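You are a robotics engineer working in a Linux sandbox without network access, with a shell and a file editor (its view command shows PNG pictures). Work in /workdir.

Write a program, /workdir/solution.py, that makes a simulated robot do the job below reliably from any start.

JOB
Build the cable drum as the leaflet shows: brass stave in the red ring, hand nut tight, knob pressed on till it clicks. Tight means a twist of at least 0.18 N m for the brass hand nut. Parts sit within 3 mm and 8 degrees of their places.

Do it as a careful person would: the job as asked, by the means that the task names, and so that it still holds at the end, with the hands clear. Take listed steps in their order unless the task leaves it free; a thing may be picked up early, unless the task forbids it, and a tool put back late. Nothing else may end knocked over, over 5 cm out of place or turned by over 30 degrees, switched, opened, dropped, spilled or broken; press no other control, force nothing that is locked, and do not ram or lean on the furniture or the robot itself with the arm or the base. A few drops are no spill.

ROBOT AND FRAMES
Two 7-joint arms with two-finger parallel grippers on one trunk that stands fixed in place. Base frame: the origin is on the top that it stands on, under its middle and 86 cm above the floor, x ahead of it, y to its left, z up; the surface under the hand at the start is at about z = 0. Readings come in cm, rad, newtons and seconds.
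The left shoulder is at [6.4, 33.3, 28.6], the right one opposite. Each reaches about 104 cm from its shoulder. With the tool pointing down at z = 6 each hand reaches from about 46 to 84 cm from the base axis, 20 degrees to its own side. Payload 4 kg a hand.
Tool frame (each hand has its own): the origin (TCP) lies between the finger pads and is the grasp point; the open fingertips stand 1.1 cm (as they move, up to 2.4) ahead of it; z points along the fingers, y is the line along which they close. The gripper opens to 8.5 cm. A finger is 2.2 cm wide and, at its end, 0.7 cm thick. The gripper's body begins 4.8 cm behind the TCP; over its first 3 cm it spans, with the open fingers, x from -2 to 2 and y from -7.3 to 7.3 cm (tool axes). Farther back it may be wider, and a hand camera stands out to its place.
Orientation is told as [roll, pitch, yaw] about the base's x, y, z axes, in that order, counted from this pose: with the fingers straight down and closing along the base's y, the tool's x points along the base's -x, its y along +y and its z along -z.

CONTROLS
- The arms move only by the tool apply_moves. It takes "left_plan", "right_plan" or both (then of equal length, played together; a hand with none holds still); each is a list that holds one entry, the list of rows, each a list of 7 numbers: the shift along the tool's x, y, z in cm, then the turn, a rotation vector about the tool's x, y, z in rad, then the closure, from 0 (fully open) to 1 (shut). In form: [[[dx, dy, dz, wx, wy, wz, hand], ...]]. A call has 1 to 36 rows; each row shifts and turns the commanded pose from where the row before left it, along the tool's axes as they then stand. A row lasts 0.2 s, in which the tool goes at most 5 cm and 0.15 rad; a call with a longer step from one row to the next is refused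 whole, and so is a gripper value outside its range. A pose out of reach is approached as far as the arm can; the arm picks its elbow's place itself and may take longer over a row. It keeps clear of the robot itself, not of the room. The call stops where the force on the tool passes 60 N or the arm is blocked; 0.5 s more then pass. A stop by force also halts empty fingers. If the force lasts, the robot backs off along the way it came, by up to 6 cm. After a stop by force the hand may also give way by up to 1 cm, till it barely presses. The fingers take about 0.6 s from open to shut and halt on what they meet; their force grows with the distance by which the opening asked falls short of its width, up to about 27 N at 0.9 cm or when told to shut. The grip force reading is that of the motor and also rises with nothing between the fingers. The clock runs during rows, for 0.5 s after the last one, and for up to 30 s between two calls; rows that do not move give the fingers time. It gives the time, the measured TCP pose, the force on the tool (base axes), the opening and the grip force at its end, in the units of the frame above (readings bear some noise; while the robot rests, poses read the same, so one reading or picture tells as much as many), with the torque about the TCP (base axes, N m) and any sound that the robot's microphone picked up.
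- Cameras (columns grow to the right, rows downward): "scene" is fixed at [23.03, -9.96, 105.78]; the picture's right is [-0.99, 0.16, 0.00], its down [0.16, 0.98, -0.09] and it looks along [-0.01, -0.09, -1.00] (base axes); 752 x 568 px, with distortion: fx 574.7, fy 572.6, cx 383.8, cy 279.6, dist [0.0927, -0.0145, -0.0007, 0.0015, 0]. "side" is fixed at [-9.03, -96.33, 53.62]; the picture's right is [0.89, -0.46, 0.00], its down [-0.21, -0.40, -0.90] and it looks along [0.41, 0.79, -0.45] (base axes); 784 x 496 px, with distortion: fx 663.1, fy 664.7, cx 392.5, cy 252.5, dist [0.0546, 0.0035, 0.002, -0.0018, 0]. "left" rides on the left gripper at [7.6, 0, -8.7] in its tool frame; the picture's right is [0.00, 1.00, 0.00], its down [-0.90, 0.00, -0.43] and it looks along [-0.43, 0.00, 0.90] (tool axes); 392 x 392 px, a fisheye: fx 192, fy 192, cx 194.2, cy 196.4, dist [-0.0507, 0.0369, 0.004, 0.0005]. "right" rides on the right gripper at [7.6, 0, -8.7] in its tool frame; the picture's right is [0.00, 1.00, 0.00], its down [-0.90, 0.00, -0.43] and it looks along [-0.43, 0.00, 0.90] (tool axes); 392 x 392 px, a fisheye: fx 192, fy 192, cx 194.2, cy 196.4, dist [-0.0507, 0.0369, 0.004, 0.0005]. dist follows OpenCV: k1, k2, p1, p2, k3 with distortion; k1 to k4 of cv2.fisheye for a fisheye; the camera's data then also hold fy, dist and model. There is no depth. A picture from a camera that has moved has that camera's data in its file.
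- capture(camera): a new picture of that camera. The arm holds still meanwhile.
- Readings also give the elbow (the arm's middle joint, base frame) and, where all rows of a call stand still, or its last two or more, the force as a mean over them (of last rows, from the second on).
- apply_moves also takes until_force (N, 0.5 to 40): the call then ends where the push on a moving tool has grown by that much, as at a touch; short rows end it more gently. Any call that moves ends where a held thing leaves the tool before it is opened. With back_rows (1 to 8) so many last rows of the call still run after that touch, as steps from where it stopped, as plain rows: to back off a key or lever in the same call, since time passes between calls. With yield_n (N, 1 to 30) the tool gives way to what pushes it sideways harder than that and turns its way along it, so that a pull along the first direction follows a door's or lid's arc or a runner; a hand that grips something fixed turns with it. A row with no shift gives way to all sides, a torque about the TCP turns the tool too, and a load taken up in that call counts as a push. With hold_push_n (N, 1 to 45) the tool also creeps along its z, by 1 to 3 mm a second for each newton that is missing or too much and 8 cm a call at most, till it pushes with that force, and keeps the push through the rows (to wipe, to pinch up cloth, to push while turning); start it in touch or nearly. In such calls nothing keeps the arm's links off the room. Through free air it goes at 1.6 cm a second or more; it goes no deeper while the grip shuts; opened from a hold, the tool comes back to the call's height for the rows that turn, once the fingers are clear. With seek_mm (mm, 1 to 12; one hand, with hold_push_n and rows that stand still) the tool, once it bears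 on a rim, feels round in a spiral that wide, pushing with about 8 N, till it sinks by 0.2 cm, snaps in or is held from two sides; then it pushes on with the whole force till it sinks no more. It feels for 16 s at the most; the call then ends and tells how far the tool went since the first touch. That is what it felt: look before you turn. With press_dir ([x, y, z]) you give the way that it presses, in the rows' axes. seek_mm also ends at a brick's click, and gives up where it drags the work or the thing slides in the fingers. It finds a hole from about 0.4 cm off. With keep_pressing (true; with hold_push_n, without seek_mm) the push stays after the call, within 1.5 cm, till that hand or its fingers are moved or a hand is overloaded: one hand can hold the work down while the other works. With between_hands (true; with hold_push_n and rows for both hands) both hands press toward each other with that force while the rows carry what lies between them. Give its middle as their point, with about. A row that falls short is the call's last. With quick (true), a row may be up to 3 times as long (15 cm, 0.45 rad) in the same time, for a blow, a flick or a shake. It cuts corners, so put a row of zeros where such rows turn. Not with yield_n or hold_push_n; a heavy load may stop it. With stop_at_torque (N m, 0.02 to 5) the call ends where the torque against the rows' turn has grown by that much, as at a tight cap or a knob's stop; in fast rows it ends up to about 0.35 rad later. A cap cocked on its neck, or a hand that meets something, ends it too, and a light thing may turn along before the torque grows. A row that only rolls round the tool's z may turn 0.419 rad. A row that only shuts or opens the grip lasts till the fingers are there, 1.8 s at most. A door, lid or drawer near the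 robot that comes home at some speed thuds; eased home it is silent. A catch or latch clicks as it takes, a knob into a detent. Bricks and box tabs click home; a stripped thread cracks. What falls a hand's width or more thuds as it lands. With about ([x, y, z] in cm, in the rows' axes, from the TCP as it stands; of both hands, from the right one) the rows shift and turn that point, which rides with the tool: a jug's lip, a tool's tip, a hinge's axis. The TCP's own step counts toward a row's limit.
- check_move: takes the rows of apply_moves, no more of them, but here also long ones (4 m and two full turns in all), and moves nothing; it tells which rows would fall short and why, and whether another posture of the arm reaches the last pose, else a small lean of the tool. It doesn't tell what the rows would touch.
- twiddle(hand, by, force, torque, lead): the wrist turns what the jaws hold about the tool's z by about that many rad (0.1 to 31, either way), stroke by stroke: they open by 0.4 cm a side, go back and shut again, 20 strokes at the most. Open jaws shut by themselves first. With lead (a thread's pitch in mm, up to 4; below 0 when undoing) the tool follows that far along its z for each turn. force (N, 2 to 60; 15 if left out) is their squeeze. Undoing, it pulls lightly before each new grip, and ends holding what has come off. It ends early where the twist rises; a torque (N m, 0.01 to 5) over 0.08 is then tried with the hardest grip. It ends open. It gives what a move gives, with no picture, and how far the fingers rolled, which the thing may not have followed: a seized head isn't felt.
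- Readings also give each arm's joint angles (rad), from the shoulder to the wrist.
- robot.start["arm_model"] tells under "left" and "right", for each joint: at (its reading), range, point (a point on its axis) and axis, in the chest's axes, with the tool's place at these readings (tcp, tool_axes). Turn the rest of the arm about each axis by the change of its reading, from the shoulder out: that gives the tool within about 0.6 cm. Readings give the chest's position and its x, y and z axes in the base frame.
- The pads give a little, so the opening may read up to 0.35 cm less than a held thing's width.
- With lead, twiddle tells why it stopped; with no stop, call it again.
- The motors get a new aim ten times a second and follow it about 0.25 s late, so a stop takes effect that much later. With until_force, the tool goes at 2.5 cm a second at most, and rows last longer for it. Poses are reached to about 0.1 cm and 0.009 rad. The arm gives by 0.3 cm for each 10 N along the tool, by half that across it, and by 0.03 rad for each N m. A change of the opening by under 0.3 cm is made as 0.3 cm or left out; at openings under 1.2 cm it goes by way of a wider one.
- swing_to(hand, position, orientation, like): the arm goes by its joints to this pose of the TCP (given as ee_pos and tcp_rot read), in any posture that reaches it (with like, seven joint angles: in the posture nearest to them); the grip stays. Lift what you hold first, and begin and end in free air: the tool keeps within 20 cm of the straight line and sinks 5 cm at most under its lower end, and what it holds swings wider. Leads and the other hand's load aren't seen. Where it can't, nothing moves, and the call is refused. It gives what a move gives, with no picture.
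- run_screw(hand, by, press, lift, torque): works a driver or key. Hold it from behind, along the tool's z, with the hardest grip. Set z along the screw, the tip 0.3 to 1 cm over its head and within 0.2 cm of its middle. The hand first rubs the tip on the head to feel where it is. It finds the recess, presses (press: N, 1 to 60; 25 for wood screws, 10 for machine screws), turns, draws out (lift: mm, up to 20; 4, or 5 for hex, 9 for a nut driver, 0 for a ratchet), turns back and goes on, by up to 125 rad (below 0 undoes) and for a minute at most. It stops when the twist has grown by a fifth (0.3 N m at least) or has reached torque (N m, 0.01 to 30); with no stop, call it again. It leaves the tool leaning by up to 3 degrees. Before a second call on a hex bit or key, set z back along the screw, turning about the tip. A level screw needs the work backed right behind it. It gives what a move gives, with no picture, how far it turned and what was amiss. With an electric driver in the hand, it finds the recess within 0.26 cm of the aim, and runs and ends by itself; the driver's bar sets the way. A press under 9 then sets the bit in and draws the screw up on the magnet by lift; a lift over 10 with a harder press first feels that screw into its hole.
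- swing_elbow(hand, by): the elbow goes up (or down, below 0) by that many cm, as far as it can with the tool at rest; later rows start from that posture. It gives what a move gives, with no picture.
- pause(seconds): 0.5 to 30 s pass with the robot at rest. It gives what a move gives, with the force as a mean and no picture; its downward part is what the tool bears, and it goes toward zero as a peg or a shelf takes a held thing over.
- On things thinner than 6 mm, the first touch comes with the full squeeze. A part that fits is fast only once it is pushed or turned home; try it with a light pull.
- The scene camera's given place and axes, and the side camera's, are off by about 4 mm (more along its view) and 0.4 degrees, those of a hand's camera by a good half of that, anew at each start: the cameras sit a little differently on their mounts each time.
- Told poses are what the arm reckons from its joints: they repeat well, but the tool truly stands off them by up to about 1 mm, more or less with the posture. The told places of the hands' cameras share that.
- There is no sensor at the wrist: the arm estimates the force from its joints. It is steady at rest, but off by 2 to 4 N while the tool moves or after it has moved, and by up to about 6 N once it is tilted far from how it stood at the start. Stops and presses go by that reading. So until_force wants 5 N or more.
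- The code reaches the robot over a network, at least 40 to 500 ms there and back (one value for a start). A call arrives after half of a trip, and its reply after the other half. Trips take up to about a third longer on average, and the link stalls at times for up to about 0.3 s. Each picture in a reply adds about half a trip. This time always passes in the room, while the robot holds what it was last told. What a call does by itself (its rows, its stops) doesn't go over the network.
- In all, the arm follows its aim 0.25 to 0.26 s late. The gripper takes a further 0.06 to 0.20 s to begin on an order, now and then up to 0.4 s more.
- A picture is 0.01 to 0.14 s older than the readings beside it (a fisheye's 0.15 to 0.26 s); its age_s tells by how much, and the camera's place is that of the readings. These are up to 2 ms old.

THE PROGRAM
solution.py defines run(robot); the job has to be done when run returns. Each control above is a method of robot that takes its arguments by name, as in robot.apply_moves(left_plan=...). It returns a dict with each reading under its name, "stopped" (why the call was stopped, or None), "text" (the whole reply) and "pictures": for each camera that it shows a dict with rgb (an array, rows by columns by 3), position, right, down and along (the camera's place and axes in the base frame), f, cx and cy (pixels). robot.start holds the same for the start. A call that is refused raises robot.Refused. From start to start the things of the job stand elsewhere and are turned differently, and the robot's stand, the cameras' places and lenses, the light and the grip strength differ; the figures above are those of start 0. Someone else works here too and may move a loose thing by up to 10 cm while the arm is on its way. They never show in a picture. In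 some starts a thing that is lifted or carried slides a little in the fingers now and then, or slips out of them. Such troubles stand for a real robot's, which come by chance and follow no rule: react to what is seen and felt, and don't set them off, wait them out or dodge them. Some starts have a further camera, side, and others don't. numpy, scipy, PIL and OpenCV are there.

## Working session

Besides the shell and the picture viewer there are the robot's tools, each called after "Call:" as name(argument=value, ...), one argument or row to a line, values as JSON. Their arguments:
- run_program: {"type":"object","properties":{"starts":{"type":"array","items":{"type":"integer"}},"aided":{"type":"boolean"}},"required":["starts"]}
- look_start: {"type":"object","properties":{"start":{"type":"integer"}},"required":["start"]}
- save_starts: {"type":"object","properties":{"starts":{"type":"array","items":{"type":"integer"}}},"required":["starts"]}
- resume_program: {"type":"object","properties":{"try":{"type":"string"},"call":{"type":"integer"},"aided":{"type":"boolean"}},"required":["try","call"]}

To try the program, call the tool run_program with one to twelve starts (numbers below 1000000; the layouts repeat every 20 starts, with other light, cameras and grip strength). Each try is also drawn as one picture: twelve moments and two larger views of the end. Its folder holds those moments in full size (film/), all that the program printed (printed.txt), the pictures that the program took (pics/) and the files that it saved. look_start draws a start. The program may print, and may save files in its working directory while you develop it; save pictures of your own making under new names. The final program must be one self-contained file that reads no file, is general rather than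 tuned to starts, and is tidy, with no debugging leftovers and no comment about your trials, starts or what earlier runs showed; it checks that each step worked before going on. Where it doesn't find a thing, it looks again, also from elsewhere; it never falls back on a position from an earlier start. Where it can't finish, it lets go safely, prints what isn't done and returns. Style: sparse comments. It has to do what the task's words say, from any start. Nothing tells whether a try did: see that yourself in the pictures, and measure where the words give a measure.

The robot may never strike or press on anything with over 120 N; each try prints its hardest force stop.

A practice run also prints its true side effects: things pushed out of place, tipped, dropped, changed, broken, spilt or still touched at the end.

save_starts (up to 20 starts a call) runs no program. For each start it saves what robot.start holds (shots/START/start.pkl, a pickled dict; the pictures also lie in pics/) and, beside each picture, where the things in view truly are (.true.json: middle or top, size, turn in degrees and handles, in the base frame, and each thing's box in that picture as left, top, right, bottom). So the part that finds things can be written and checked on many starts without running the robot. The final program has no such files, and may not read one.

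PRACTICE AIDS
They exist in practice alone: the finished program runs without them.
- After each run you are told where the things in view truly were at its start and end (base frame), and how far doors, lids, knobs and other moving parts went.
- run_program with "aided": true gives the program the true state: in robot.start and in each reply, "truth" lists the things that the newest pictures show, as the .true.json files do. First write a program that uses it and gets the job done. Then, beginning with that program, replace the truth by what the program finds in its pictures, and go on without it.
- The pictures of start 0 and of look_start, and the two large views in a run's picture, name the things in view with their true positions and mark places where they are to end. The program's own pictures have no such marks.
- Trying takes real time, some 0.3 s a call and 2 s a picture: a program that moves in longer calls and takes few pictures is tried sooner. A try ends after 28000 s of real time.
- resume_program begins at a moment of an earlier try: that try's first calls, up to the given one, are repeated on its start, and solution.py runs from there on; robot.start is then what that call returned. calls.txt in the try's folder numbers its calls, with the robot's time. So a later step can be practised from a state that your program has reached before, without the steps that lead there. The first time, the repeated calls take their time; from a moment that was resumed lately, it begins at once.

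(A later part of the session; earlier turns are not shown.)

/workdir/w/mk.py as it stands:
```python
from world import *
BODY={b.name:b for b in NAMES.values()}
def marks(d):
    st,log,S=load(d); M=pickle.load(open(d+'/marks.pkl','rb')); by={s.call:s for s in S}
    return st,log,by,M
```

```bash
cd /workdir && cat src/90_job*
```

```text
# ---------------------------------------------------------------- the job

ATTEMPTS = 12
NUDGES = sorted(itertools.product((0, 1, -1, 2, -2, 3, -3), (0, 1, -1, 2, -2), (0, 1, -1, 2, -2)),  # across, along, about
                key=lambda nudge: np.square(nudge) @ (1, 1.5, 0.8))
ON_GUIDE = 0.3
LEAD_MM, TWIST_AIM, TWIST_TIGHT = 1.25, 0.36, 0.27


class Job(Bench):
    def __init__(self, robot):
        super().__init__(robot)
        self.failed, self.lost, self.retreat = [], None, None

    def switch_to(self, hand):
        if hand is not self.hand:
            self.park(self.hand)
            self.hand = hand
            if hand is not self.worker:
                with suppress(Unreachable):
                    self.calibrate(self.looks_at(self.base.pose[:3, 3] + EZ, 3))

    def around_part(self, part, hand=None):
        """What a hand has to keep clear of in taking the part. An idle hand counts on the other making way."""
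        hand = hand or self.hand
        things = self.obstacles() if hand is self.hand else self.known() + self.room
        return [thing for thing in things if thing is not part]

    def close_in(self, part, plan):
        """Comes down over a loose part as planned, and gives it as it is seen from there."""
        hand, tool = self.hand, plan.grip.poses[plan.turn]
        hand.open_to(plan.grip.opening)
        self.go_to_first(hand, [plan.posture])
        shots = [self.look()]
        if self.drum_is_gone(shots[0]):
            if self.find_drum() > 0.5:
                raise Trouble('the drum has been moved')
            self.go_to_first(hand, [plan.posture])
        self.loose.remove(part)
        self.lost = part = Thing(part.body, plan.pose)
        self.retreat = (plan.pose @ tool)[:3, 3] + plan.way
        for last in (False, True):
            if last:
                hand.ease(shifted(part.pose @ tool, plan.way[2]))
                shots.append(self.look())
            part = self.sight_part(part, shots)
            if last and part.body is SPROCKET and not hexagon_agrees(part.pose, shots[-1]):
                part = Thing(SPROCKET, part.pose @ spin(np.pi / 6))
            if apart(part.pose @ tool, plan.pose @ tool)[0] > 0.5 or apart(part.pose, plan.pose)[1] > 0.2:
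                self.loose.insert(0, part)
                self.lost = None
                raise Trouble(f'the {part.body.name} does not lie as was thought')
        return part

    def take(self, part, plan):
        """Takes a loose part as planned and lifts it."""
        hand, grip = self.hand, plan.grip
        part = self.close_in(part, plan)
        goal = part.pose @ grip.poses[plan.turn]
        self.failed.append(goal)
        hand.ease(shifted(goal, plan.way[1]))
        hand.glide(goal, pace=0.5, until_force=TOUCH)
        if apart(hand.pose, goal)[0] > 0.45:
            raise Trouble(f'the fingers do not get round the {part.body.name}')
        hand.open_to(0)
        if not -0.3 < hand.gap - grip.width < 0.18:
            hand.open_to(grip.opening)
            raise Trouble(f'the fingers did not close well on the {part.body.name}')
        held = inverse(hand.pose) @ part.pose
        held[1, 3] = (inverse(goal) @ part.pose)[1, 3]
        hand.load, self.lost = Thing(part.body, held), None
        self.failed.pop()
        self.back_off()

    def back_off(self):
        """Leaves by the way that the hand came down."""
        hand, way, self.retreat = self.hand, self.retreat, None
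        height = hand.pose[2, 3]
        if way is not None and height < way[-1, 2] - 0.3:
            ahead = way[way[:, 2] > height + 0.3] - [np.interp(height, way[:, 2], line) for line in way.T]
            stopped = hand.glide(*(shifted(hand.pose, shift) for shift in ahead[[0, -1]]), pace=1.5)
            if stopped:
                raise Trouble(f'the hand was stopped on its way up: {stopped}')

    def let_go(self):
        """Opens a little and leaves. The part counts as lost till it has been seen again."""
        hand = self.hand
        self.lost, hand.load = hand.held, None
        hand.open_to(hand.gap + 0.9)
        self.back_off()

    def lay_down(self):
        """Lays the load on a free place, if possible so that it can go to its seat from there."""
        hand, load = self.hand, self.hand.load
        options = list(layings(hand, self.obstacles(), self.free_spots(load.body), hand.pose, load, hand.gap))
        handy = (option for option in options if plan_to_seat(
            self.worker, self.known() + self.room, self.base, step_for(load.body), Thing(load.body, option[0] @ load.pose), []))
        for tool, way, posture in itertools.chain(handy, options):
            with suppress(Unreachable):
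                self.go_to_first(hand, [posture])
                self.retreat = tool[:3, 3] + way
                hand.glide(shifted(tool, way[1]), raised(tool, -0.5), pace=0.5, until_force=TOUCH)
                return self.let_go()
        raise Impasse(f'there is no place to lay the {hand.load.body.name} down')

    def make_room(self, part):
        """Moves the part, or else one of its neighbours, to a free place."""
        gaps = {other: other.distance(carry(part.pose, part.body.hull)).min() for other in self.loose}
        for thing in [part] + sorted((other for other in gaps if other is not part and gaps[other] < 6), key=gaps.get)[:3]:
            spots = self.free_spots(thing.body)
            for hand in (self.worker, self.other(self.worker)):
                plan = plan_to_move(hand, self.around_part(thing, hand), self.base, thing, spots, self.failed)
                if plan and hand is not self.hand:
                    self.switch_to(hand)
                    plan = plan_to_move(hand, self.around_part(thing), self.base, thing, spots, self.failed)
                if plan:
                    self.take(thing, plan)
                    return self.lay_down()
        raise Impasse(f'neither hand can take the {part.body.name}')

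    def fetch(self, step):
        """Takes the step's part. Where that needs room first, makes room and leaves the hand empty."""
        self.switch_to(self.worker)
        parts, plans = [part for part in self.loose if part.body is step.body], []
        for part in parts:
            plan = plan_to_seat(self.hand, self.around_part(part), self.base, step, part, self.failed)
            if plan:
                plans.append((plan, part))
            if plan and (plan.cost < 3 or tilt(part.pose) > 0.1):
                return self.take(part, plan)
            if not plan and self.base.distance(part.middle) < 2:
                return self.make_room(part)
        if plans:
            return self.take(*min(plans, key=lambda pair: pair[0].cost)[::-1])
        return self.make_room(parts[0])

    def aim(self):
        """Corrects the load's place and the drum's from one picture. False if it does not show the drum."""
        shot = self.look()
        self.sight_load(shot)
        return self.sight_drum(shot, [self.hand.held])

    def hover_over(self, step):
        """Brings the load above its seat. Gives the seat, turned as the hand can best reach it."""
        hand, seats, searched = self.hand, step.seat @ SPINS[::TURNS // step.folds], False
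        for _ in range(4):
            before = self.base.pose @ inverse(hand.load.pose)
            options = seatings(hand, self.obstacles(), self.base, step, self.base.pose @ seats @ inverse(hand.load.pose), hand.gap)
            _, index, _ = options[self.go_to_first(hand, [posture for _, _, posture in options])]
            if not self.aim() and not searched:
                searched = True
                self.find_drum()
            elif np.less(apart(before, self.base.pose @ inverse(hand.load.pose)), (0.5, 0.1)).all():
                return seats[index]
        raise Trouble(f'the {step.body.name} cannot be lined up')

    def seat(self, step):
        """Lowers the load onto its guide and down to its seat. Where it is blocked, feels about for the way on."""
        hand, seat, height = self.hand, self.hover_over(step), step.mouth
        along = unit(hand.pose[:3, 1] * (1, 1, 0))
        across = np.cross(EZ, along)

        def tool_at(rise, nudge=(0, 0, 0)):
            pose = self.base.pose @ seat @ spin(nudge[2] * step.play) @ inverse(hand.load.pose)
            return shifted(pose, 0.1 * (nudge[0] * across + nudge[1] * along) + rise * EZ)

        self.retreat = np.array([tool_at(rise)[:3, 3] for rise in (0, step.hover)])
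        least, nudges = np.inf, NUDGES[:1]
        while nudges:
            nudge = nudges.pop(0)
            hand.ease(tool_at(height + 0.7))
            self.aim()
            hand.glide(tool_at(height + 0.3, nudge), pace=0.2, until_force=TOUCH)
            hand.glide(tool_at(-0.5, nudge), pace=0.3, until_force=TOUCH - 1)
            if not hand.holds:
                raise Trouble(f'the {step.body.name} slipped')
            height = hand.held.pose[2, 3] - seat[2, 3]
            if height < step.catch:
                return self.let_go()
            if height < least - 0.6:
                keyed = step.play and height < step.catch + 0.9
                least, nudges = height, [nudge for nudge in NUDGES if keyed or not nudge[2]][:20]
        raise Trouble(f'the {step.body.name} does not go on')

    def on_its_seat(self, step):
        """Looks whether the part sits where it should. If it is stuck higher on its guide, it counts as loose again."""
        body, yaw = step.body, heading(inverse(self.base.pose) @ self.lost.pose)
        shots = [self.look()]
        while True:
            self.sight_drum(shots[-1], [Thing(body, self.base.pose @ step.seat @ spin(yaw))])
            seat = raised(self.base.pose @ step.seat @ spin(yaw), step.early)
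            sags = [seat @ frame(rot=turn(EY * angle)) for angle in ((0, 0.12, 0.24) if body is CRANK else (0,))]
            home = best_on_guide(body, sags, shots, self.base)
            rises = np.outer(np.arange(0.6, step.mouth + 0.7, 0.1), EZ)
            higher = best_on_guide(body, [slide(body, seat, shots, rises, [self.base])[0]], shots, self.base)
            stuck = higher[0].pose[2, 3] > seat[2, 3] + 0.5 and higher[1] > max(home[1] + 0.06, ON_GUIDE)
            if home[1] > ON_GUIDE + 0.06 * (len(shots) == 1) and not stuck:
                self.lost = None
                self.base = Thing(self.base.body.joined(body, step.seat[:3, 3]), self.base.pose)
                return True
            if len(shots) > 1:
                break
            shots += self.looks_at(seat[:3, 3], 2)
        if stuck:
            self.lost = None
            self.loose.insert(0, higher[0])
        return False

    def recover(self):
        """Gets the hand clear and empty after a mishap."""
        hand = self.hand
        if hand.load and not hand.holds:
            self.lost, hand.load = hand.held, None
        self.back_off()
        if hand.load:
            self.lay_down()

    def install(self, step):
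        """Fetches and seats the step's part, again and again if need be, till it is seen on its seat."""
        self.failed, self.link.sounds, reason = [], '', f'the {step.body.name} does not stay on its seat'
        for _ in range(ATTEMPTS):
            try:
                self.recover()
                if self.lost and self.lost.body is step.body:
                    over_seat = np.hypot(*local(self.base.pose @ step.seat, self.lost.pose[:3, 3])[:2]) < 1.5
                    if over_seat and self.on_its_seat(step):
                        return
                if self.lost:
                    self.loose.insert(0, self.search(self.lost.body, self.lost.middle))
                    self.lost = None
                self.fetch(step)
                if self.hand.load:
                    self.seat(step)
            except Impasse:
                raise
            except Trouble as trouble:
                reason = str(trouble)
        raise Impasse(reason)

    def upright_over(self, point, gap):
        """Goes above a point of the drum, free to roll clockwise. Gives the pose with the fingertips at that point."""
        hand, balls, rolls = self.hand, sweep_balls(gap), np.linspace(0, 2.5, 6)
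        sign = np.sign(hand.arm.axes[6] @ hand.arm.home_tool[:3, 2])
        hand.open_to(gap)
        for searched in (False, True):
            things = self.obstacles()
            goals = frame(carry(self.base.pose, point)) @ SPINS @ frame(EZ * tip_depth(gap), TOOL_DOWN)
            tight = np.min([hand_clearance(things[:-1], goals @ spin(roll), balls) for roll in rolls], 0) < 0.5
            options = sorted(hand.options(things, shifted(goals, 4.5 * EZ), 10.0 * tight, balls, 0.5),
                             key=lambda option: option[0] + abs(option[2][6] + sign * rolls.mean()))
            self.go_to_first(hand, [posture for _, _, posture in options])
            if self.sight_drum(self.look()) or searched:
                break
            self.find_drum()
        return frame(carry(self.base.pose, point) + EZ * tip_depth(gap), swing(hand.pose[:3, 2], -EZ) @ hand.pose[:3, :3])

    def touch_top(self, step):
        """Rests the shut fingers on the step's part. Gives how far it stands above its seat."""
        level = self.upright_over(step.seat[:3, 3] + EZ * step.body.height, 0.0)
        self.hand.ease(raised(level, step.catch + 0.4))
        self.hand.glide(raised(level, -0.6), pace=0.2, until_force=TOUCH - 2)
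        return self.hand.pose[2, 3] - level[2, 3]

    def nip_up(self, opening):
        """Turns the nut on in small steps while pressing the drum to the bench. Gives the twist that it bore."""
        hand = self.hand
        for push in (12, 14, 16):
            free, most = hand.twist, 0.0
            hand.open_to(0)
            for _ in range(10):
                hand.follow([hand.pose @ spin(0.05)] * 3, hold_push_n=push, keep_pressing=True)
                grown = hand.twist - free
                if grown > TWIST_AIM or TWIST_TIGHT < grown < most:
                    break
                most = max(most, grown)
            held = hand.twist
            hand.open_to(opening)
            twist = held - hand.twist
            if not 0.1 < twist < TWIST_TIGHT:
                break
        return twist

    def tighten(self, step):
        hand, opening, twist = self.hand, step.width + 1.2, 0.0
        for _ in range(8):
            level = self.upright_over(step.seat[:3, 3] + 0.5 * EZ, opening)
            hand.ease(level)
            if self.link.call('twiddle', hand=hand.side, by=31.0, lead=LEAD_MM, torque=0.08):
                hand.glide(level)
                twist = self.nip_up(opening)
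            hand.glide(raised(hand.pose, 4.5))
            if twist >= TWIST_TIGHT:
                break
        else:
            raise Impasse('the hand nut does not come tight')
        rise = self.touch_top(step)
        hand.glide(raised(hand.pose, 4.5))
        if rise > 0.3:
            raise Impasse('the hand nut binds above its seat')
        self.sight_crank()

    def sight_crank(self):
        """Turns the drum's frame with the crank, which has play on its hexagon till the nut clamps it."""
        crank = self.base.pose @ step_for(CRANK).seat
        shots, nut = self.looks_at(carry(crank, EX * CRANK_THROW / 2), 2), [Thing(NUT, self.base.pose @ step_for(NUT).seat)]
        guesses = [slide(CRANK, crank @ spin(a), shots, window(0.3, 0.15), nut) for a in np.linspace(-0.3, 0.3, 21)]
        found = fit(CRANK, max(guesses, key=lambda guess: guess[1])[0], shots, FLAT, others=nut)
        if found.support > DRUM_SEEN:
            self.base = Thing(self.base.body, found.pose @ inverse(step_for(CRANK).seat))

    def press_on(self, step):
        hand = self.hand

        def clicked():
            return 'snap' in self.link.sounds or 'click' in self.link.sounds

        self.touch_top(step)
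        for force in (15, 25, 35, 45):
            if not clicked():
                hand.follow([hand.pose] * 6, hold_push_n=force)
        if not clicked():
            hand.glide(raised(hand.pose, -1.6), pace=0.1)
        hand.glide(raised(hand.pose, 4.5))
        if not clicked():
            raise Impasse('the knob does not click')

    def withdraw(self):
        """Leaves the hand empty and clear of the work."""
        hand = self.hand
        with suppress(Trouble):
            self.recover()
        with suppress(Trouble):
            if hand.load:
                self.retreat = hand.pose[:3, 3] - np.outer((30, 0), EZ)
                hand.glide(raised(hand.pose, -30), until_force=TOUCH)
                self.let_go()
            hand.ease(raised(hand.pose, 6))


def run(robot):
    job, undone = Job(robot), list(STEPS)
    try:
        job.take_stock()
        for step in STEPS:
            job.install(step)
            if step.body is NUT:
                job.tighten(step)
            if step.body is KNOB:
                job.press_on(step)
            undone.remove(step)
    except Trouble as trouble:
        print(f'Stopped: {trouble}. Not done: ' + ', '.join(step.body.name for step in undone) + '.')
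    job.withdraw()
```

```bash
cd /workdir && cat w/dev.py w/t9.py w/mock.py w/resume.py w/build.py w/show.sh
```

```text
import pickle as _pickle, time as _time, traceback as _tb
np.set_printoptions(precision=2,suppress=True,linewidth=200)
_NAMES={'flanged drum shaft':BASE,'brass stave':BRASS_STAVE,'silver stave':SILVER_STAVE,'long sleeve':SLEEVE,'top flange':FLANGE,'red ball bearing':BEARING,'blue collar':COLLAR,'drum sprocket':SPROCKET,'orange crank arm':CRANK,'thick washer':WASHER,'brass hand nut':NUT,'black crank knob':KNOB}
class _D: R=None; lines=[]; marks=[]; job=None; brief=[]; fits=[]; quiet=False
def _say(*a,brief=False):
    line=f'[{len(_D.R.log)}] '+' '.join(str(x) for x in a); _D.lines.append(line)
    if brief: _D.brief.append(line[:130])
class Recorder:
    def __init__(s,robot):
        s._r=robot; s.start=robot.start; s.Refused=robot.Refused; s.log=[]; s.t0=_time.time(); s.spent=0; s.truth=robot.start.get('truth'); s.seen={}
    def __getattr__(s,name):
        def f(**kw):
            t=_time.time()
            try: o=getattr(s._r,name)(**kw)
            except s.Refused as ex:
                s.log.append((name,kw,str(ex))); _say('REFUSED',name,str(ex)[:200],brief=True); raise
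            s.spent+=_time.time()-t; s.log.append((name,kw,o))
            if o.get('heard'): _say('heard',o['heard'])
            if o.get('stopped') and 'as much as was asked' not in o['stopped']: _say('stopped',o['stopped'][:100])
            if o.get('truth'):
                s.truth=o['truth']
                for x in s.truth:
                    if x['name']=='silver stave': continue
                    old=s.seen.get(x['name']); s.seen[x['name']]=x; J=_D.job
                    if old and J and np.linalg.norm(np.subtract(old['centre'],x['centre']))>.45 and not any(t is not None and t.body is _NAMES.get(x['name']) for t in (J.hand.load,J.lost)):
                        _say('MOVED',x['name'],old['centre'],'->',x['centre'],x['tilt'],'tcp',J.hand.pose[:3,3])
            return o
        return f
def _vs(thing):
    T=[t for t in _D.R.truth or [] if _NAMES.get(t['name']) and _NAMES[t['name']].name==thing.body.name]
    if not T: return ''
    body=_NAMES[T[0]['name']]; mid=carry(thing.pose,body.middle); t=min(T,key=lambda t:np.linalg.norm(mid-t['centre']))
    tl=np.degrees(tilt(thing.pose)); tt=t['tilt']
    if body in TWO_ENDED: tl,tt=min(tl,180-tl),min(tt,180-tt)
    y=f" dyaw {wrap(np.degrees(heading(thing.pose))-t['yaw'],60 if body in(SPROCKET,FLANGE) else 360):.1f}" if body in(BASE,CRANK,SPROCKET,FLANGE) else ''
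    return f"| err {mid-t['centre']} tilt {tl:.1f}/{tt}{y}"
def _mark(tag,*things):
    J=_D.job; _D.marks.append((tag,len(_D.R.log)-1,J.hand.mount.pose.copy(),[(t.body.name,t.pose.copy()) for t in things],len(J.base.body.solids)))
def _wrap(cls,name,before=None,after=None):
    old=getattr(cls,name)
    def new(s,*a,**k):
        c=before(s,*a,**k) if before else None
        r=old(s,*a,**k)
        if after: after(s,r,c,*a,**k)
        return r
    setattr(cls,name,new)
_fit=fit
def fit(*a,**k):
    f=_fit(*a,**k); _D.fits=_D.fits[-8:]+[f]; return f
_merit=merit
def merit(*a):
    _D.merit=_merit(*a); return _D.merit
_ti=Trouble.__init__
def _tinit(s,m):
    _ti(s,m)
    if 'no clear way' not in m: _say('TROUBLE',m,f'(merit {getattr(_D,"merit",0):.2f} gap {_D.job.hand.gap})',brief=True)
Trouble.__init__=_tinit
def _b(s,robot): _D.job=s
_wrap(Job,'__init__',_b)
def _a(s,r,c):
    for t in s.loose: _mark('stock',t)
    _say('stock done; hand',s.hand.side,'mount',(inverse(HAND_CAMERA)@s.hand.mount.pose)[:3,3],'t',s.link.readings['time'])
_wrap(Bench,'take_stock',None,_a)
def _b(s,part,plan):
    g=plan.grip.poses[plan.turn]
    _say('TAKE',part.body.name,part.middle,f'tilt {np.degrees(tilt(part.pose)):.0f} cost {plan.cost:.1f} lean {np.degrees(np.arctan2(g[2,0],-g[2,2])):.0f} w {plan.grip.width:.1f}/{plan.grip.opening:.1f}',s.hand.side,'t',s.link.readings['time'])
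_wrap(Job,'take',_b,lambda s,r,c,*a:_say(' held gap',s.hand.gap))
def _a(s,r,c,part,shots): _mark('part',r); _say(' part d',r.middle-part.middle,f'merit {_D.merit:.2f} sup {r.support:.2f}',_vs(r))
_wrap(Bench,'sight_part',None,_a)
def _a(s,r,c,shot):
    _mark('load',r,Thing(r.body,s.hand.pose@c),s.base); d=(s.hand.load.pose@inverse(c)); F=_D.fits[-4:]; m=r.body.middle
    _say(' load d',carry(s.hand.load.pose,m)-carry(c,m),np.degrees(turn_vector(d[:3,:3])).round(1),'sup',np.array([f.support for f in F]),'SLID' if r is not F[0] else 'loose dz %.2f'%(F[1].middle-r.middle)[2],_vs(r))
_wrap(Bench,'sight_load',lambda s,shot:s.hand.load.pose.copy(),_a)
def _a(s,r,c,*a,**k): _mark('drum',s.base); _say(' drum d',(s.base.pose-c)[:2,3],f'{np.degrees(wrap(heading(s.base.pose)-heading(c))):.1f} sup {s.base.support:.2f}',_vs(s.base))
_wrap(Bench,'sight_drum',lambda s,*a,**k:s.base.pose.copy(),_a)
def _a(s,r,c,*goals,**k):
    if k.get('until_force')==TOUCH-1 and s.load:
        J=_D.job; p=inverse(J.base.pose)@s.pose@s.load.pose; _say(' down to',p[:3,3]-_D.step.seat[:3,3],'F',s.reading('wrist_force'),'' if r else 'NO STOP')
_wrap(Hand,'glide',None,_a)
def _a(s,r,c,*a,**k):
    if k: _say(' roll',r and r[:60],'q7 %.2f'%s.posture[6],'z %.2f'%s.pose[2,3],'F',s.reading('wrist_force'),'T',s.reading('torque'),'gap',s.gap)
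_wrap(Hand,'roll',None,_a)
def _b(s,step): _D.step=step
_wrap(Job,'install',_b)
def _a(s,r,c,step):
    f=max(_D.fits[-2:],key=lambda f:f.support); _mark('seated',f); _say(' seated',r,'dz %.2f sup %.2f'%(f.pose[2,3]-step.seat[2,3],f.support),_vs(f),brief=not r)
_wrap(Job,'on_its_seat',None,_a)
def _a(s,r,c,body,near): _mark('found',r); _say('FOUND',body.name,r.middle,'from',near,_vs(r),brief=True)
_wrap(Bench,'search',None,_a)
_wrap(Job,'make_room',lambda s,part:_say('MAKE ROOM',part.body.name,brief=True))
_run=run
def run(robot):
    R=_D.R=Recorder(robot)
    try: _run(R)
    except Exception: _say(_tb.format_exc()); print(_tb.format_exc()[-700:])
    finally:
        if not _D.quiet:
            _pickle.dump((R.start,R.log),open('rec.pkl','wb')); _pickle.dump(_D.marks,open('marks.pkl','wb'))
            open('dev.txt','w').write('\n'.join(_D.lines)+'\n')
            print('\n'.join(_D.brief[:8]))
            print('calls',len(R.log),'sim',_D.job.link.readings['time'],'real %.0f robot %.0f'%(_time.time()-R.t0,R.spent))
from world import *
from mock import Mock
import time
from multiprocessing import Pool
R=pickle.load(open('w/found.pkl','rb'))
def setup(s):
    st,log,S=load(rundir(s)); m=Mock(s); m.r=dict(S[-1].r); b=Job(m); b.link.readings=m.r
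    r=R[s]; b.set_room(r['leaflet']); b.base=Thing(BASE,CAL[s][1]); b.hand=b.worker=min(b.hands,key=lambda h:np.linalg.norm(h.arm.shoulder-b.base.middle))
    b.trays=[Thing(STAVE_TRAY,r['trays'][0]),Thing(SMALL_TRAY,r['trays'][1])]; b.shots=csurvey(s)
    b.loose=[Thing(x,r['trays'][0]@frame(a)) for x,a in RACK]+[Thing(x,r[x.name]) for x in (WASHER,FLANGE,CRANK,COLLAR,BEARING,NUT,SPROCKET,KNOB,SLEEVE) if x.name in r]
    return m,b
class Fake(Job):
    def look(s,camera=None): return type('S',(),dict(carrier=s.hand.pose))
    def calibrate(s,shots): pass
    def sight_part(s,part,shots): return part
    def sight_drum(s,*a): pass
    def sight_load(s,*a): pass
    def search(s,body,near): s.line+=f'->{s.lost.middle[:2].round()}t{np.degrees(tilt(s.lost.pose)):.0f}'; return Thing(body,raised(s.lost.pose,-lowest(body,s.lost.pose)))
    def on_its_seat(s,step): s.lost=None; s.base=Thing(s.base.body.joined(step.body,step.seat[:3,3]),s.base.pose); return True
    def take(s,part,plan):
        g=plan.grip.poses[plan.turn]; s.line+=f' {part.body.name[:3]}{plan.cost:.0f}/{np.degrees(np.arctan2(g[2,0],-g[2,2])):.0f}'+('*' if s.hand is not s.worker else '')+('~' if np.hypot(*plan.way[5,:2])>2 else '')
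        s.link.robot.width=plan.grip.width; Job.take(s,part,plan)
    def recover(s):
        import traceback; s.line+=' !'+str(sys.exc_info()[1]); Job.recover(s)
import sol; sol.hexagon_agrees=lambda *a:True
def job(s):
    m,b=setup(s); b.__class__=Fake; b.line=f'{s:2d}'; t0=time.time(); m.r['stopped']=None
    try:
        for st in STEPS:
            if len(sys.argv)>2 and st.body in (SILVER_STAVE,BRASS_STAVE): b.loose.remove([t for t in b.loose if t.body is st.body][0]); b.on_its_seat(st); continue
            b.install(st)
            if st.body is NUT: b.tighten(st)
            if st.body is KNOB: b.press_on(st)
    except Trouble as e: b.line+=f' FAIL {e}'
    print(b.line,f'{time.time()-t0:.0f}s sim {m.t:.0f}',flush=True)
if __name__=='__main__':
    ss=eval(sys.argv[1]) if len(sys.argv)>1 else range(20)
    with Pool(2) as p: p.map(job,ss,1)
from room import *
class Mock:
    """kinematic stand-in"""
    class Refused(Exception): pass
    def __init__(m,s):
        m.start=start(s); m.r=dict(m.start); m.A=arms(m.start); m.t=0; m.n={}
    def put(m,h,q):
        T=m.A[h].tool(q); m.r=dict(m.r); m.r[h+'_joint angles']=q; m.r[h+'_ee_pos']=T[:3,3]; m.r[h+'_tcp_rot']=Rotation.from_matrix(T[:3,:3]@TOOL_DOWN).as_euler('xyz')
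    def swing_to(m,hand,position,orientation,like):
        m.t+=np.abs(np.array(like)-m.r[hand+'_joint angles']).max()/.33+1; m.n['swing']=m.n.get('swing',0)+1; m.put(hand,np.array(like)); return m.r
    def apply_moves(m,**kw):
        for h in HANDS:
            for row in kw.get(h+'_plan',[[]])[0]:
                T=toolpose(m.r,h)@frame(row[:3],turn(row[3:6])); q=m.A[h].solve(T[None],np.array(m.r[h+'_joint angles'])[None],4)[0][0]; m.put(h,q); m.t+=.2
                m.r[h+'_finger_gap']=8.52*(1-row[6]) if row[6]<1 else getattr(m,'width',0)
        m.t+=.5; m.n['glide']=m.n.get('glide',0)+1; return m.r
    def pause(m,seconds): m.t+=seconds; return m.r
    def capture(m,camera): return m.start
if __name__=='__main__':
    import time
    for s in range(20):
        m=Mock(s); b=Bench(m); t=time.time()
        try: b.get_bearings()
        except Trouble as e: print('TROUBLE',e)
        R=inverse(room(s)); print(s,b.hand.side,pstr(R@b.leaflet),'park',(R@b.other(b.hand).pose)[:3,3].round(),b.other(b.hand).posture.round(1),m.n,round(m.t),round(time.time()-t,1),[int(np.degrees(np.pi-tilt(x.carrier))) for x in b.shots],[int(x.eye[2]) for x in b.shots])
class _Replay:
    class Refused(Exception): pass
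    def __init__(s,d):
        s.start,s.log=_pickle.load(open(d+'/rec.pkl','rb')); s.i=0
    def __getattr__(s,name):
        def f(**kw):
            while s.log[s.i][0]!=name and (name=='capture' or s.log[s.i][0] not in('apply_moves','swing_to')): s.i+=1
            o=s.log[s.i][2]; s.i+=1
            return o
        return f
def _resumed(robot,d,call,done):
    """The job as it stood at that call of run d, with the first `done` steps seated."""
    R=_D.R=Recorder(_Replay(d)); job=Job(R); job.take_stock(); log=R._r.log
    M=[m for m in _pickle.load(open(d+'/marks.pkl','rb')) if m[1]<call]
    job.hand.mount.pose=M[-1][2]
    job.base=Thing(BASE,[m for m in M if m[0]=='drum'][-1][3][0][1])
    for step in STEPS[:done]:
        job.base=Thing(job.base.body.joined(step.body,step.seat[:3,3]),job.base.pose)
        job.loose.remove(next(p for p in job.loose if p.body is step.body))
    R=_D.R=job.link.robot=Recorder(robot); job.link.readings=[o for n,k,o in log[:call] if n!='capture'][-1]
    _D.lines.clear(); _D.marks.clear()
    return job
def _finish():
    _pickle.dump((_D.R.start,_D.R.log),open('rec.pkl','wb')); _pickle.dump(_D.marks,open('marks.pkl','wb'))
    open('dev.txt','w').write('\n'.join(_D.lines)+'\n')
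def _tr(name): return next(t for t in _D.R.truth if t['name']==name)
import glob,sys
src=''.join(open(f).read() for f in sorted(glob.glob('/workdir/src/*.py')))
open('/workdir/w/sol.py','w').write(src)
if len(sys.argv)>1:
    extra=''.join(open(f).read() for f in sys.argv[1:] if f!='final')
    open('/workdir/solution.py','w').write(src+('\n\n'+extra if extra else ''))
#!/bin/bash
# show.sh run start from to
grep -v "as much as was asked" /workdir/runs/$1_start$2/dev.txt | awk -F'[][]' -v a=$3 -v b=$4 '$2>=a && $2<=b' | sed -E 's/  +/ /g; s/\[ /[/g; s/ \]/]/g; s/(^|[^0-9])0\./\1./g' | cut -c1-${5:-150}
```

```bash
cd /workdir && cat w/a6.py w/replay.py w/vl.py | head -120; ls runs | head -50; ls runs/010_start0
```

```text
# offline check of the seat test and the drum tests on recorded pictures
from mk import *
from multiprocessing import Pool
def one(d):
    st,log,by,M=marks(d); out=[]; drum=BASE; k=0; base=None
    for tag,i,mount,things,n in M:
        if tag=='drum': base=things[0][1]
        if base is None or i not in by: continue
        while len(drum.solids)<n: drum=drum.joined(STEPS[k].body,STEPS[k].seat[:3,3]); k+=1
        sh=by[i]; sh.mount.pose=mount
        if tag=='part':
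            inview=sh.shows(carry(base,with_z(polar(6,around(16)),1.2))).mean(); dist=np.linalg.norm(carry(base,drum.middle)-sh.eye)
            if inview>.6 and dist<38:
                out.append(('drum',k>7,fit(drum,base,[sh],UNTURNED).support,d,i))
                out.append(('gone',k>7,fit(drum,frame(with_z(polar(np.array([3+i%7]),np.array([i*1.0])),0)[0])@base,[sh],UNTURNED).support,d,i))
            else: out.append(('unseen',k>7,0,d,i))
        if tag=='seated' and n==len(drum.solids):
            T=[t for t in log[i][2]['truth'] if NAMES.get(t['name']) is BODY[things[0][0]]]
            step=STEPS[k-1]
            if step.body.name!=things[0][0]: continue
            prev=BASE
            for s in STEPS[:k-1]: prev=prev.joined(s.body,s.seat[:3,3])
            for kind,stp,dr in (('there',step,prev),('absent',STEPS[min(k,14)],drum)):
                if kind=='absent' and k==15: continue
                D=Thing(dr,base); yaw=heading(inverse(base)@things[0][1]) if kind=='there' else 0
                seat=raised(base@stp.seat@spin(yaw),stp.early); body=stp.body
                sags=[seat@frame(rot=turn(EY*a)) for a in ((0,.12,.24) if body is CRANK else (0,))]
                home=best_on_guide(body,sags,[sh],D); hi=best_on_guide(body,[slide(body,seat,[sh],np.outer(np.arange(.6,stp.mouth+.7,.1),EZ),[D])[0]],[sh],D)
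                if kind=='absent' and home[0].count<25: continue
                out.append((kind,body.name,home[1],d,i,hi[1] if hi[0].pose[2,3]>seat[2,3]+.5 else 0,home[0].support))
    return out
if __name__=='__main__':
    with Pool(2) as p: O=sum(p.map(one,sorted(sum([glob.glob(f'runs/{r}_start*') for r in sys.argv[1:]],[])),1),[])
    for key in sorted({o[:2] for o in O},key=str):
        V=sorted([o for o in O if o[:2]==key],key=lambda o:o[2],reverse=key[0] in('absent','gone')); v=np.array([o[2] for o in V])
        print(key,len(v),'median %.2f'%np.median(v),'worst',' '.join(f'{o[2]:.2f}({o[3][14:]}:{o[4]+1})' for o in V[:3]),('hi-home %.2f'%max(o[5]-o[2] for o in V) if key[0]=='there' else 'hi %.2f'%max(o[5] for o in V)) if len(V[0])>5 else '')
"""python3 w/replay.py RUNDIR [ncalls] : replays the recorded replies into the current sources (+dev); 'mock' continues kinematically"""
import sys,pickle,glob,numpy as np
src=''.join(open(f).read() for f in sorted(glob.glob('/workdir/src/*.py')))+'\n\n'+open('/workdir/w/dev.py').read()
open('/tmp/replay_sol.py','w').write(src); sys.path.insert(0,'/tmp')
import replay_sol as S
class End(BaseException): pass
class Replay:
    class Refused(Exception): pass
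    def __init__(s,d,n=10**9):
        s.start,s.log=pickle.load(open(d+'/rec.pkl','rb')); s.i=0; s.n=min(n,len(s.log))
    def __getattr__(s,name):
        def f(**kw):
            if s.i>=s.n or s.log[s.i][0]!=name: raise End(f'at {s.i}: asked {name}')
            o=s.log[s.i][2]; s.i+=1
            if isinstance(o,str): raise s.Refused(o)
            return o
        return f
def replay(d,n=10**9):
    S._D.quiet=True
    try: S.run(Replay(d,n))
    except End as e: print('end',e)
    return S._D.job
if __name__=='__main__':
    replay(sys.argv[1],*map(int,sys.argv[2:])); print('\n'.join(S._D.lines[-25:]))
from mk import *
# vl.py "[(run,start,call),...]" : raw | before(red) & after(green)
ims=[]; cache={}
for r,s,c in eval(sys.argv[1]):
    d=f'runs/{r:03d}_start{s}'
    if d not in cache: cache={d:marks(d)}
    st,log,by,M=cache[d]
    m=[m for m in M if m[1]==c-1 and m[0] in('load','part','seated','found')][0]; sh=by[m[1]]; sh.mount.pose=m[2]; body=BODY[m[3][0][0]]
    P=[p for n,p in m[3][:2]]; size=300
    uv=sh.project(carry(P[-1],body.hull)); cc=(uv.min(0)+uv.max(0))/2; half=max((uv.max(0)-uv.min(0)).max()*.75,30); k=size/2/half
    A=np.array([[k,0,size/2-k*cc[0]],[0,k,size/2-k*cc[1]]]); im=np.ascontiguousarray((255*(cv2.warpAffine(sh.rgb,A,(size,size),flags=cv2.INTER_CUBIC)/255)**.8).astype(np.uint8)); raw=im.copy()
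    for p,col in zip(P[::-1],((255,0,0),(0,255,0))[-len(P):]):
        for u in sh.outline(body,p)[1]@A[:,:2].T+A[:,2]: cv2.circle(im,(int(u[0]*16),int(u[1]*16)),14,col,-1,cv2.LINE_AA,4)
    cv2.putText(raw,f'{s}:{c}',(3,14),0,.5,(255,255,0),1); ims+=[raw,im]
while len(ims)%4: ims.append(ims[0]*0)
cv2.imwrite('pics/v.png',np.vstack([np.hstack(ims[i:i+4]) for i in range(0,len(ims),4)])[...,::-1])
002_start1
003_start0
004_start0
005_start0
006_start1
006_start13
006_start2
006_start7
007_start0
007_start10
007_start11
007_start12
007_start14
007_start15
007_start3
007_start4
007_start5
007_start6
007_start8
007_start9
008_start16
008_start17
008_start18
008_start19
009_start0
010_start0
010_start1
010_start10
010_start11
010_start2
010_start3
010_start4
010_start5
010_start6
010_start7
010_start8
010_start9
011_start8
calls.txt
dev.txt
film
film.png
marks.pkl
pics
printed.txt
rec.pkl
solution.py
```

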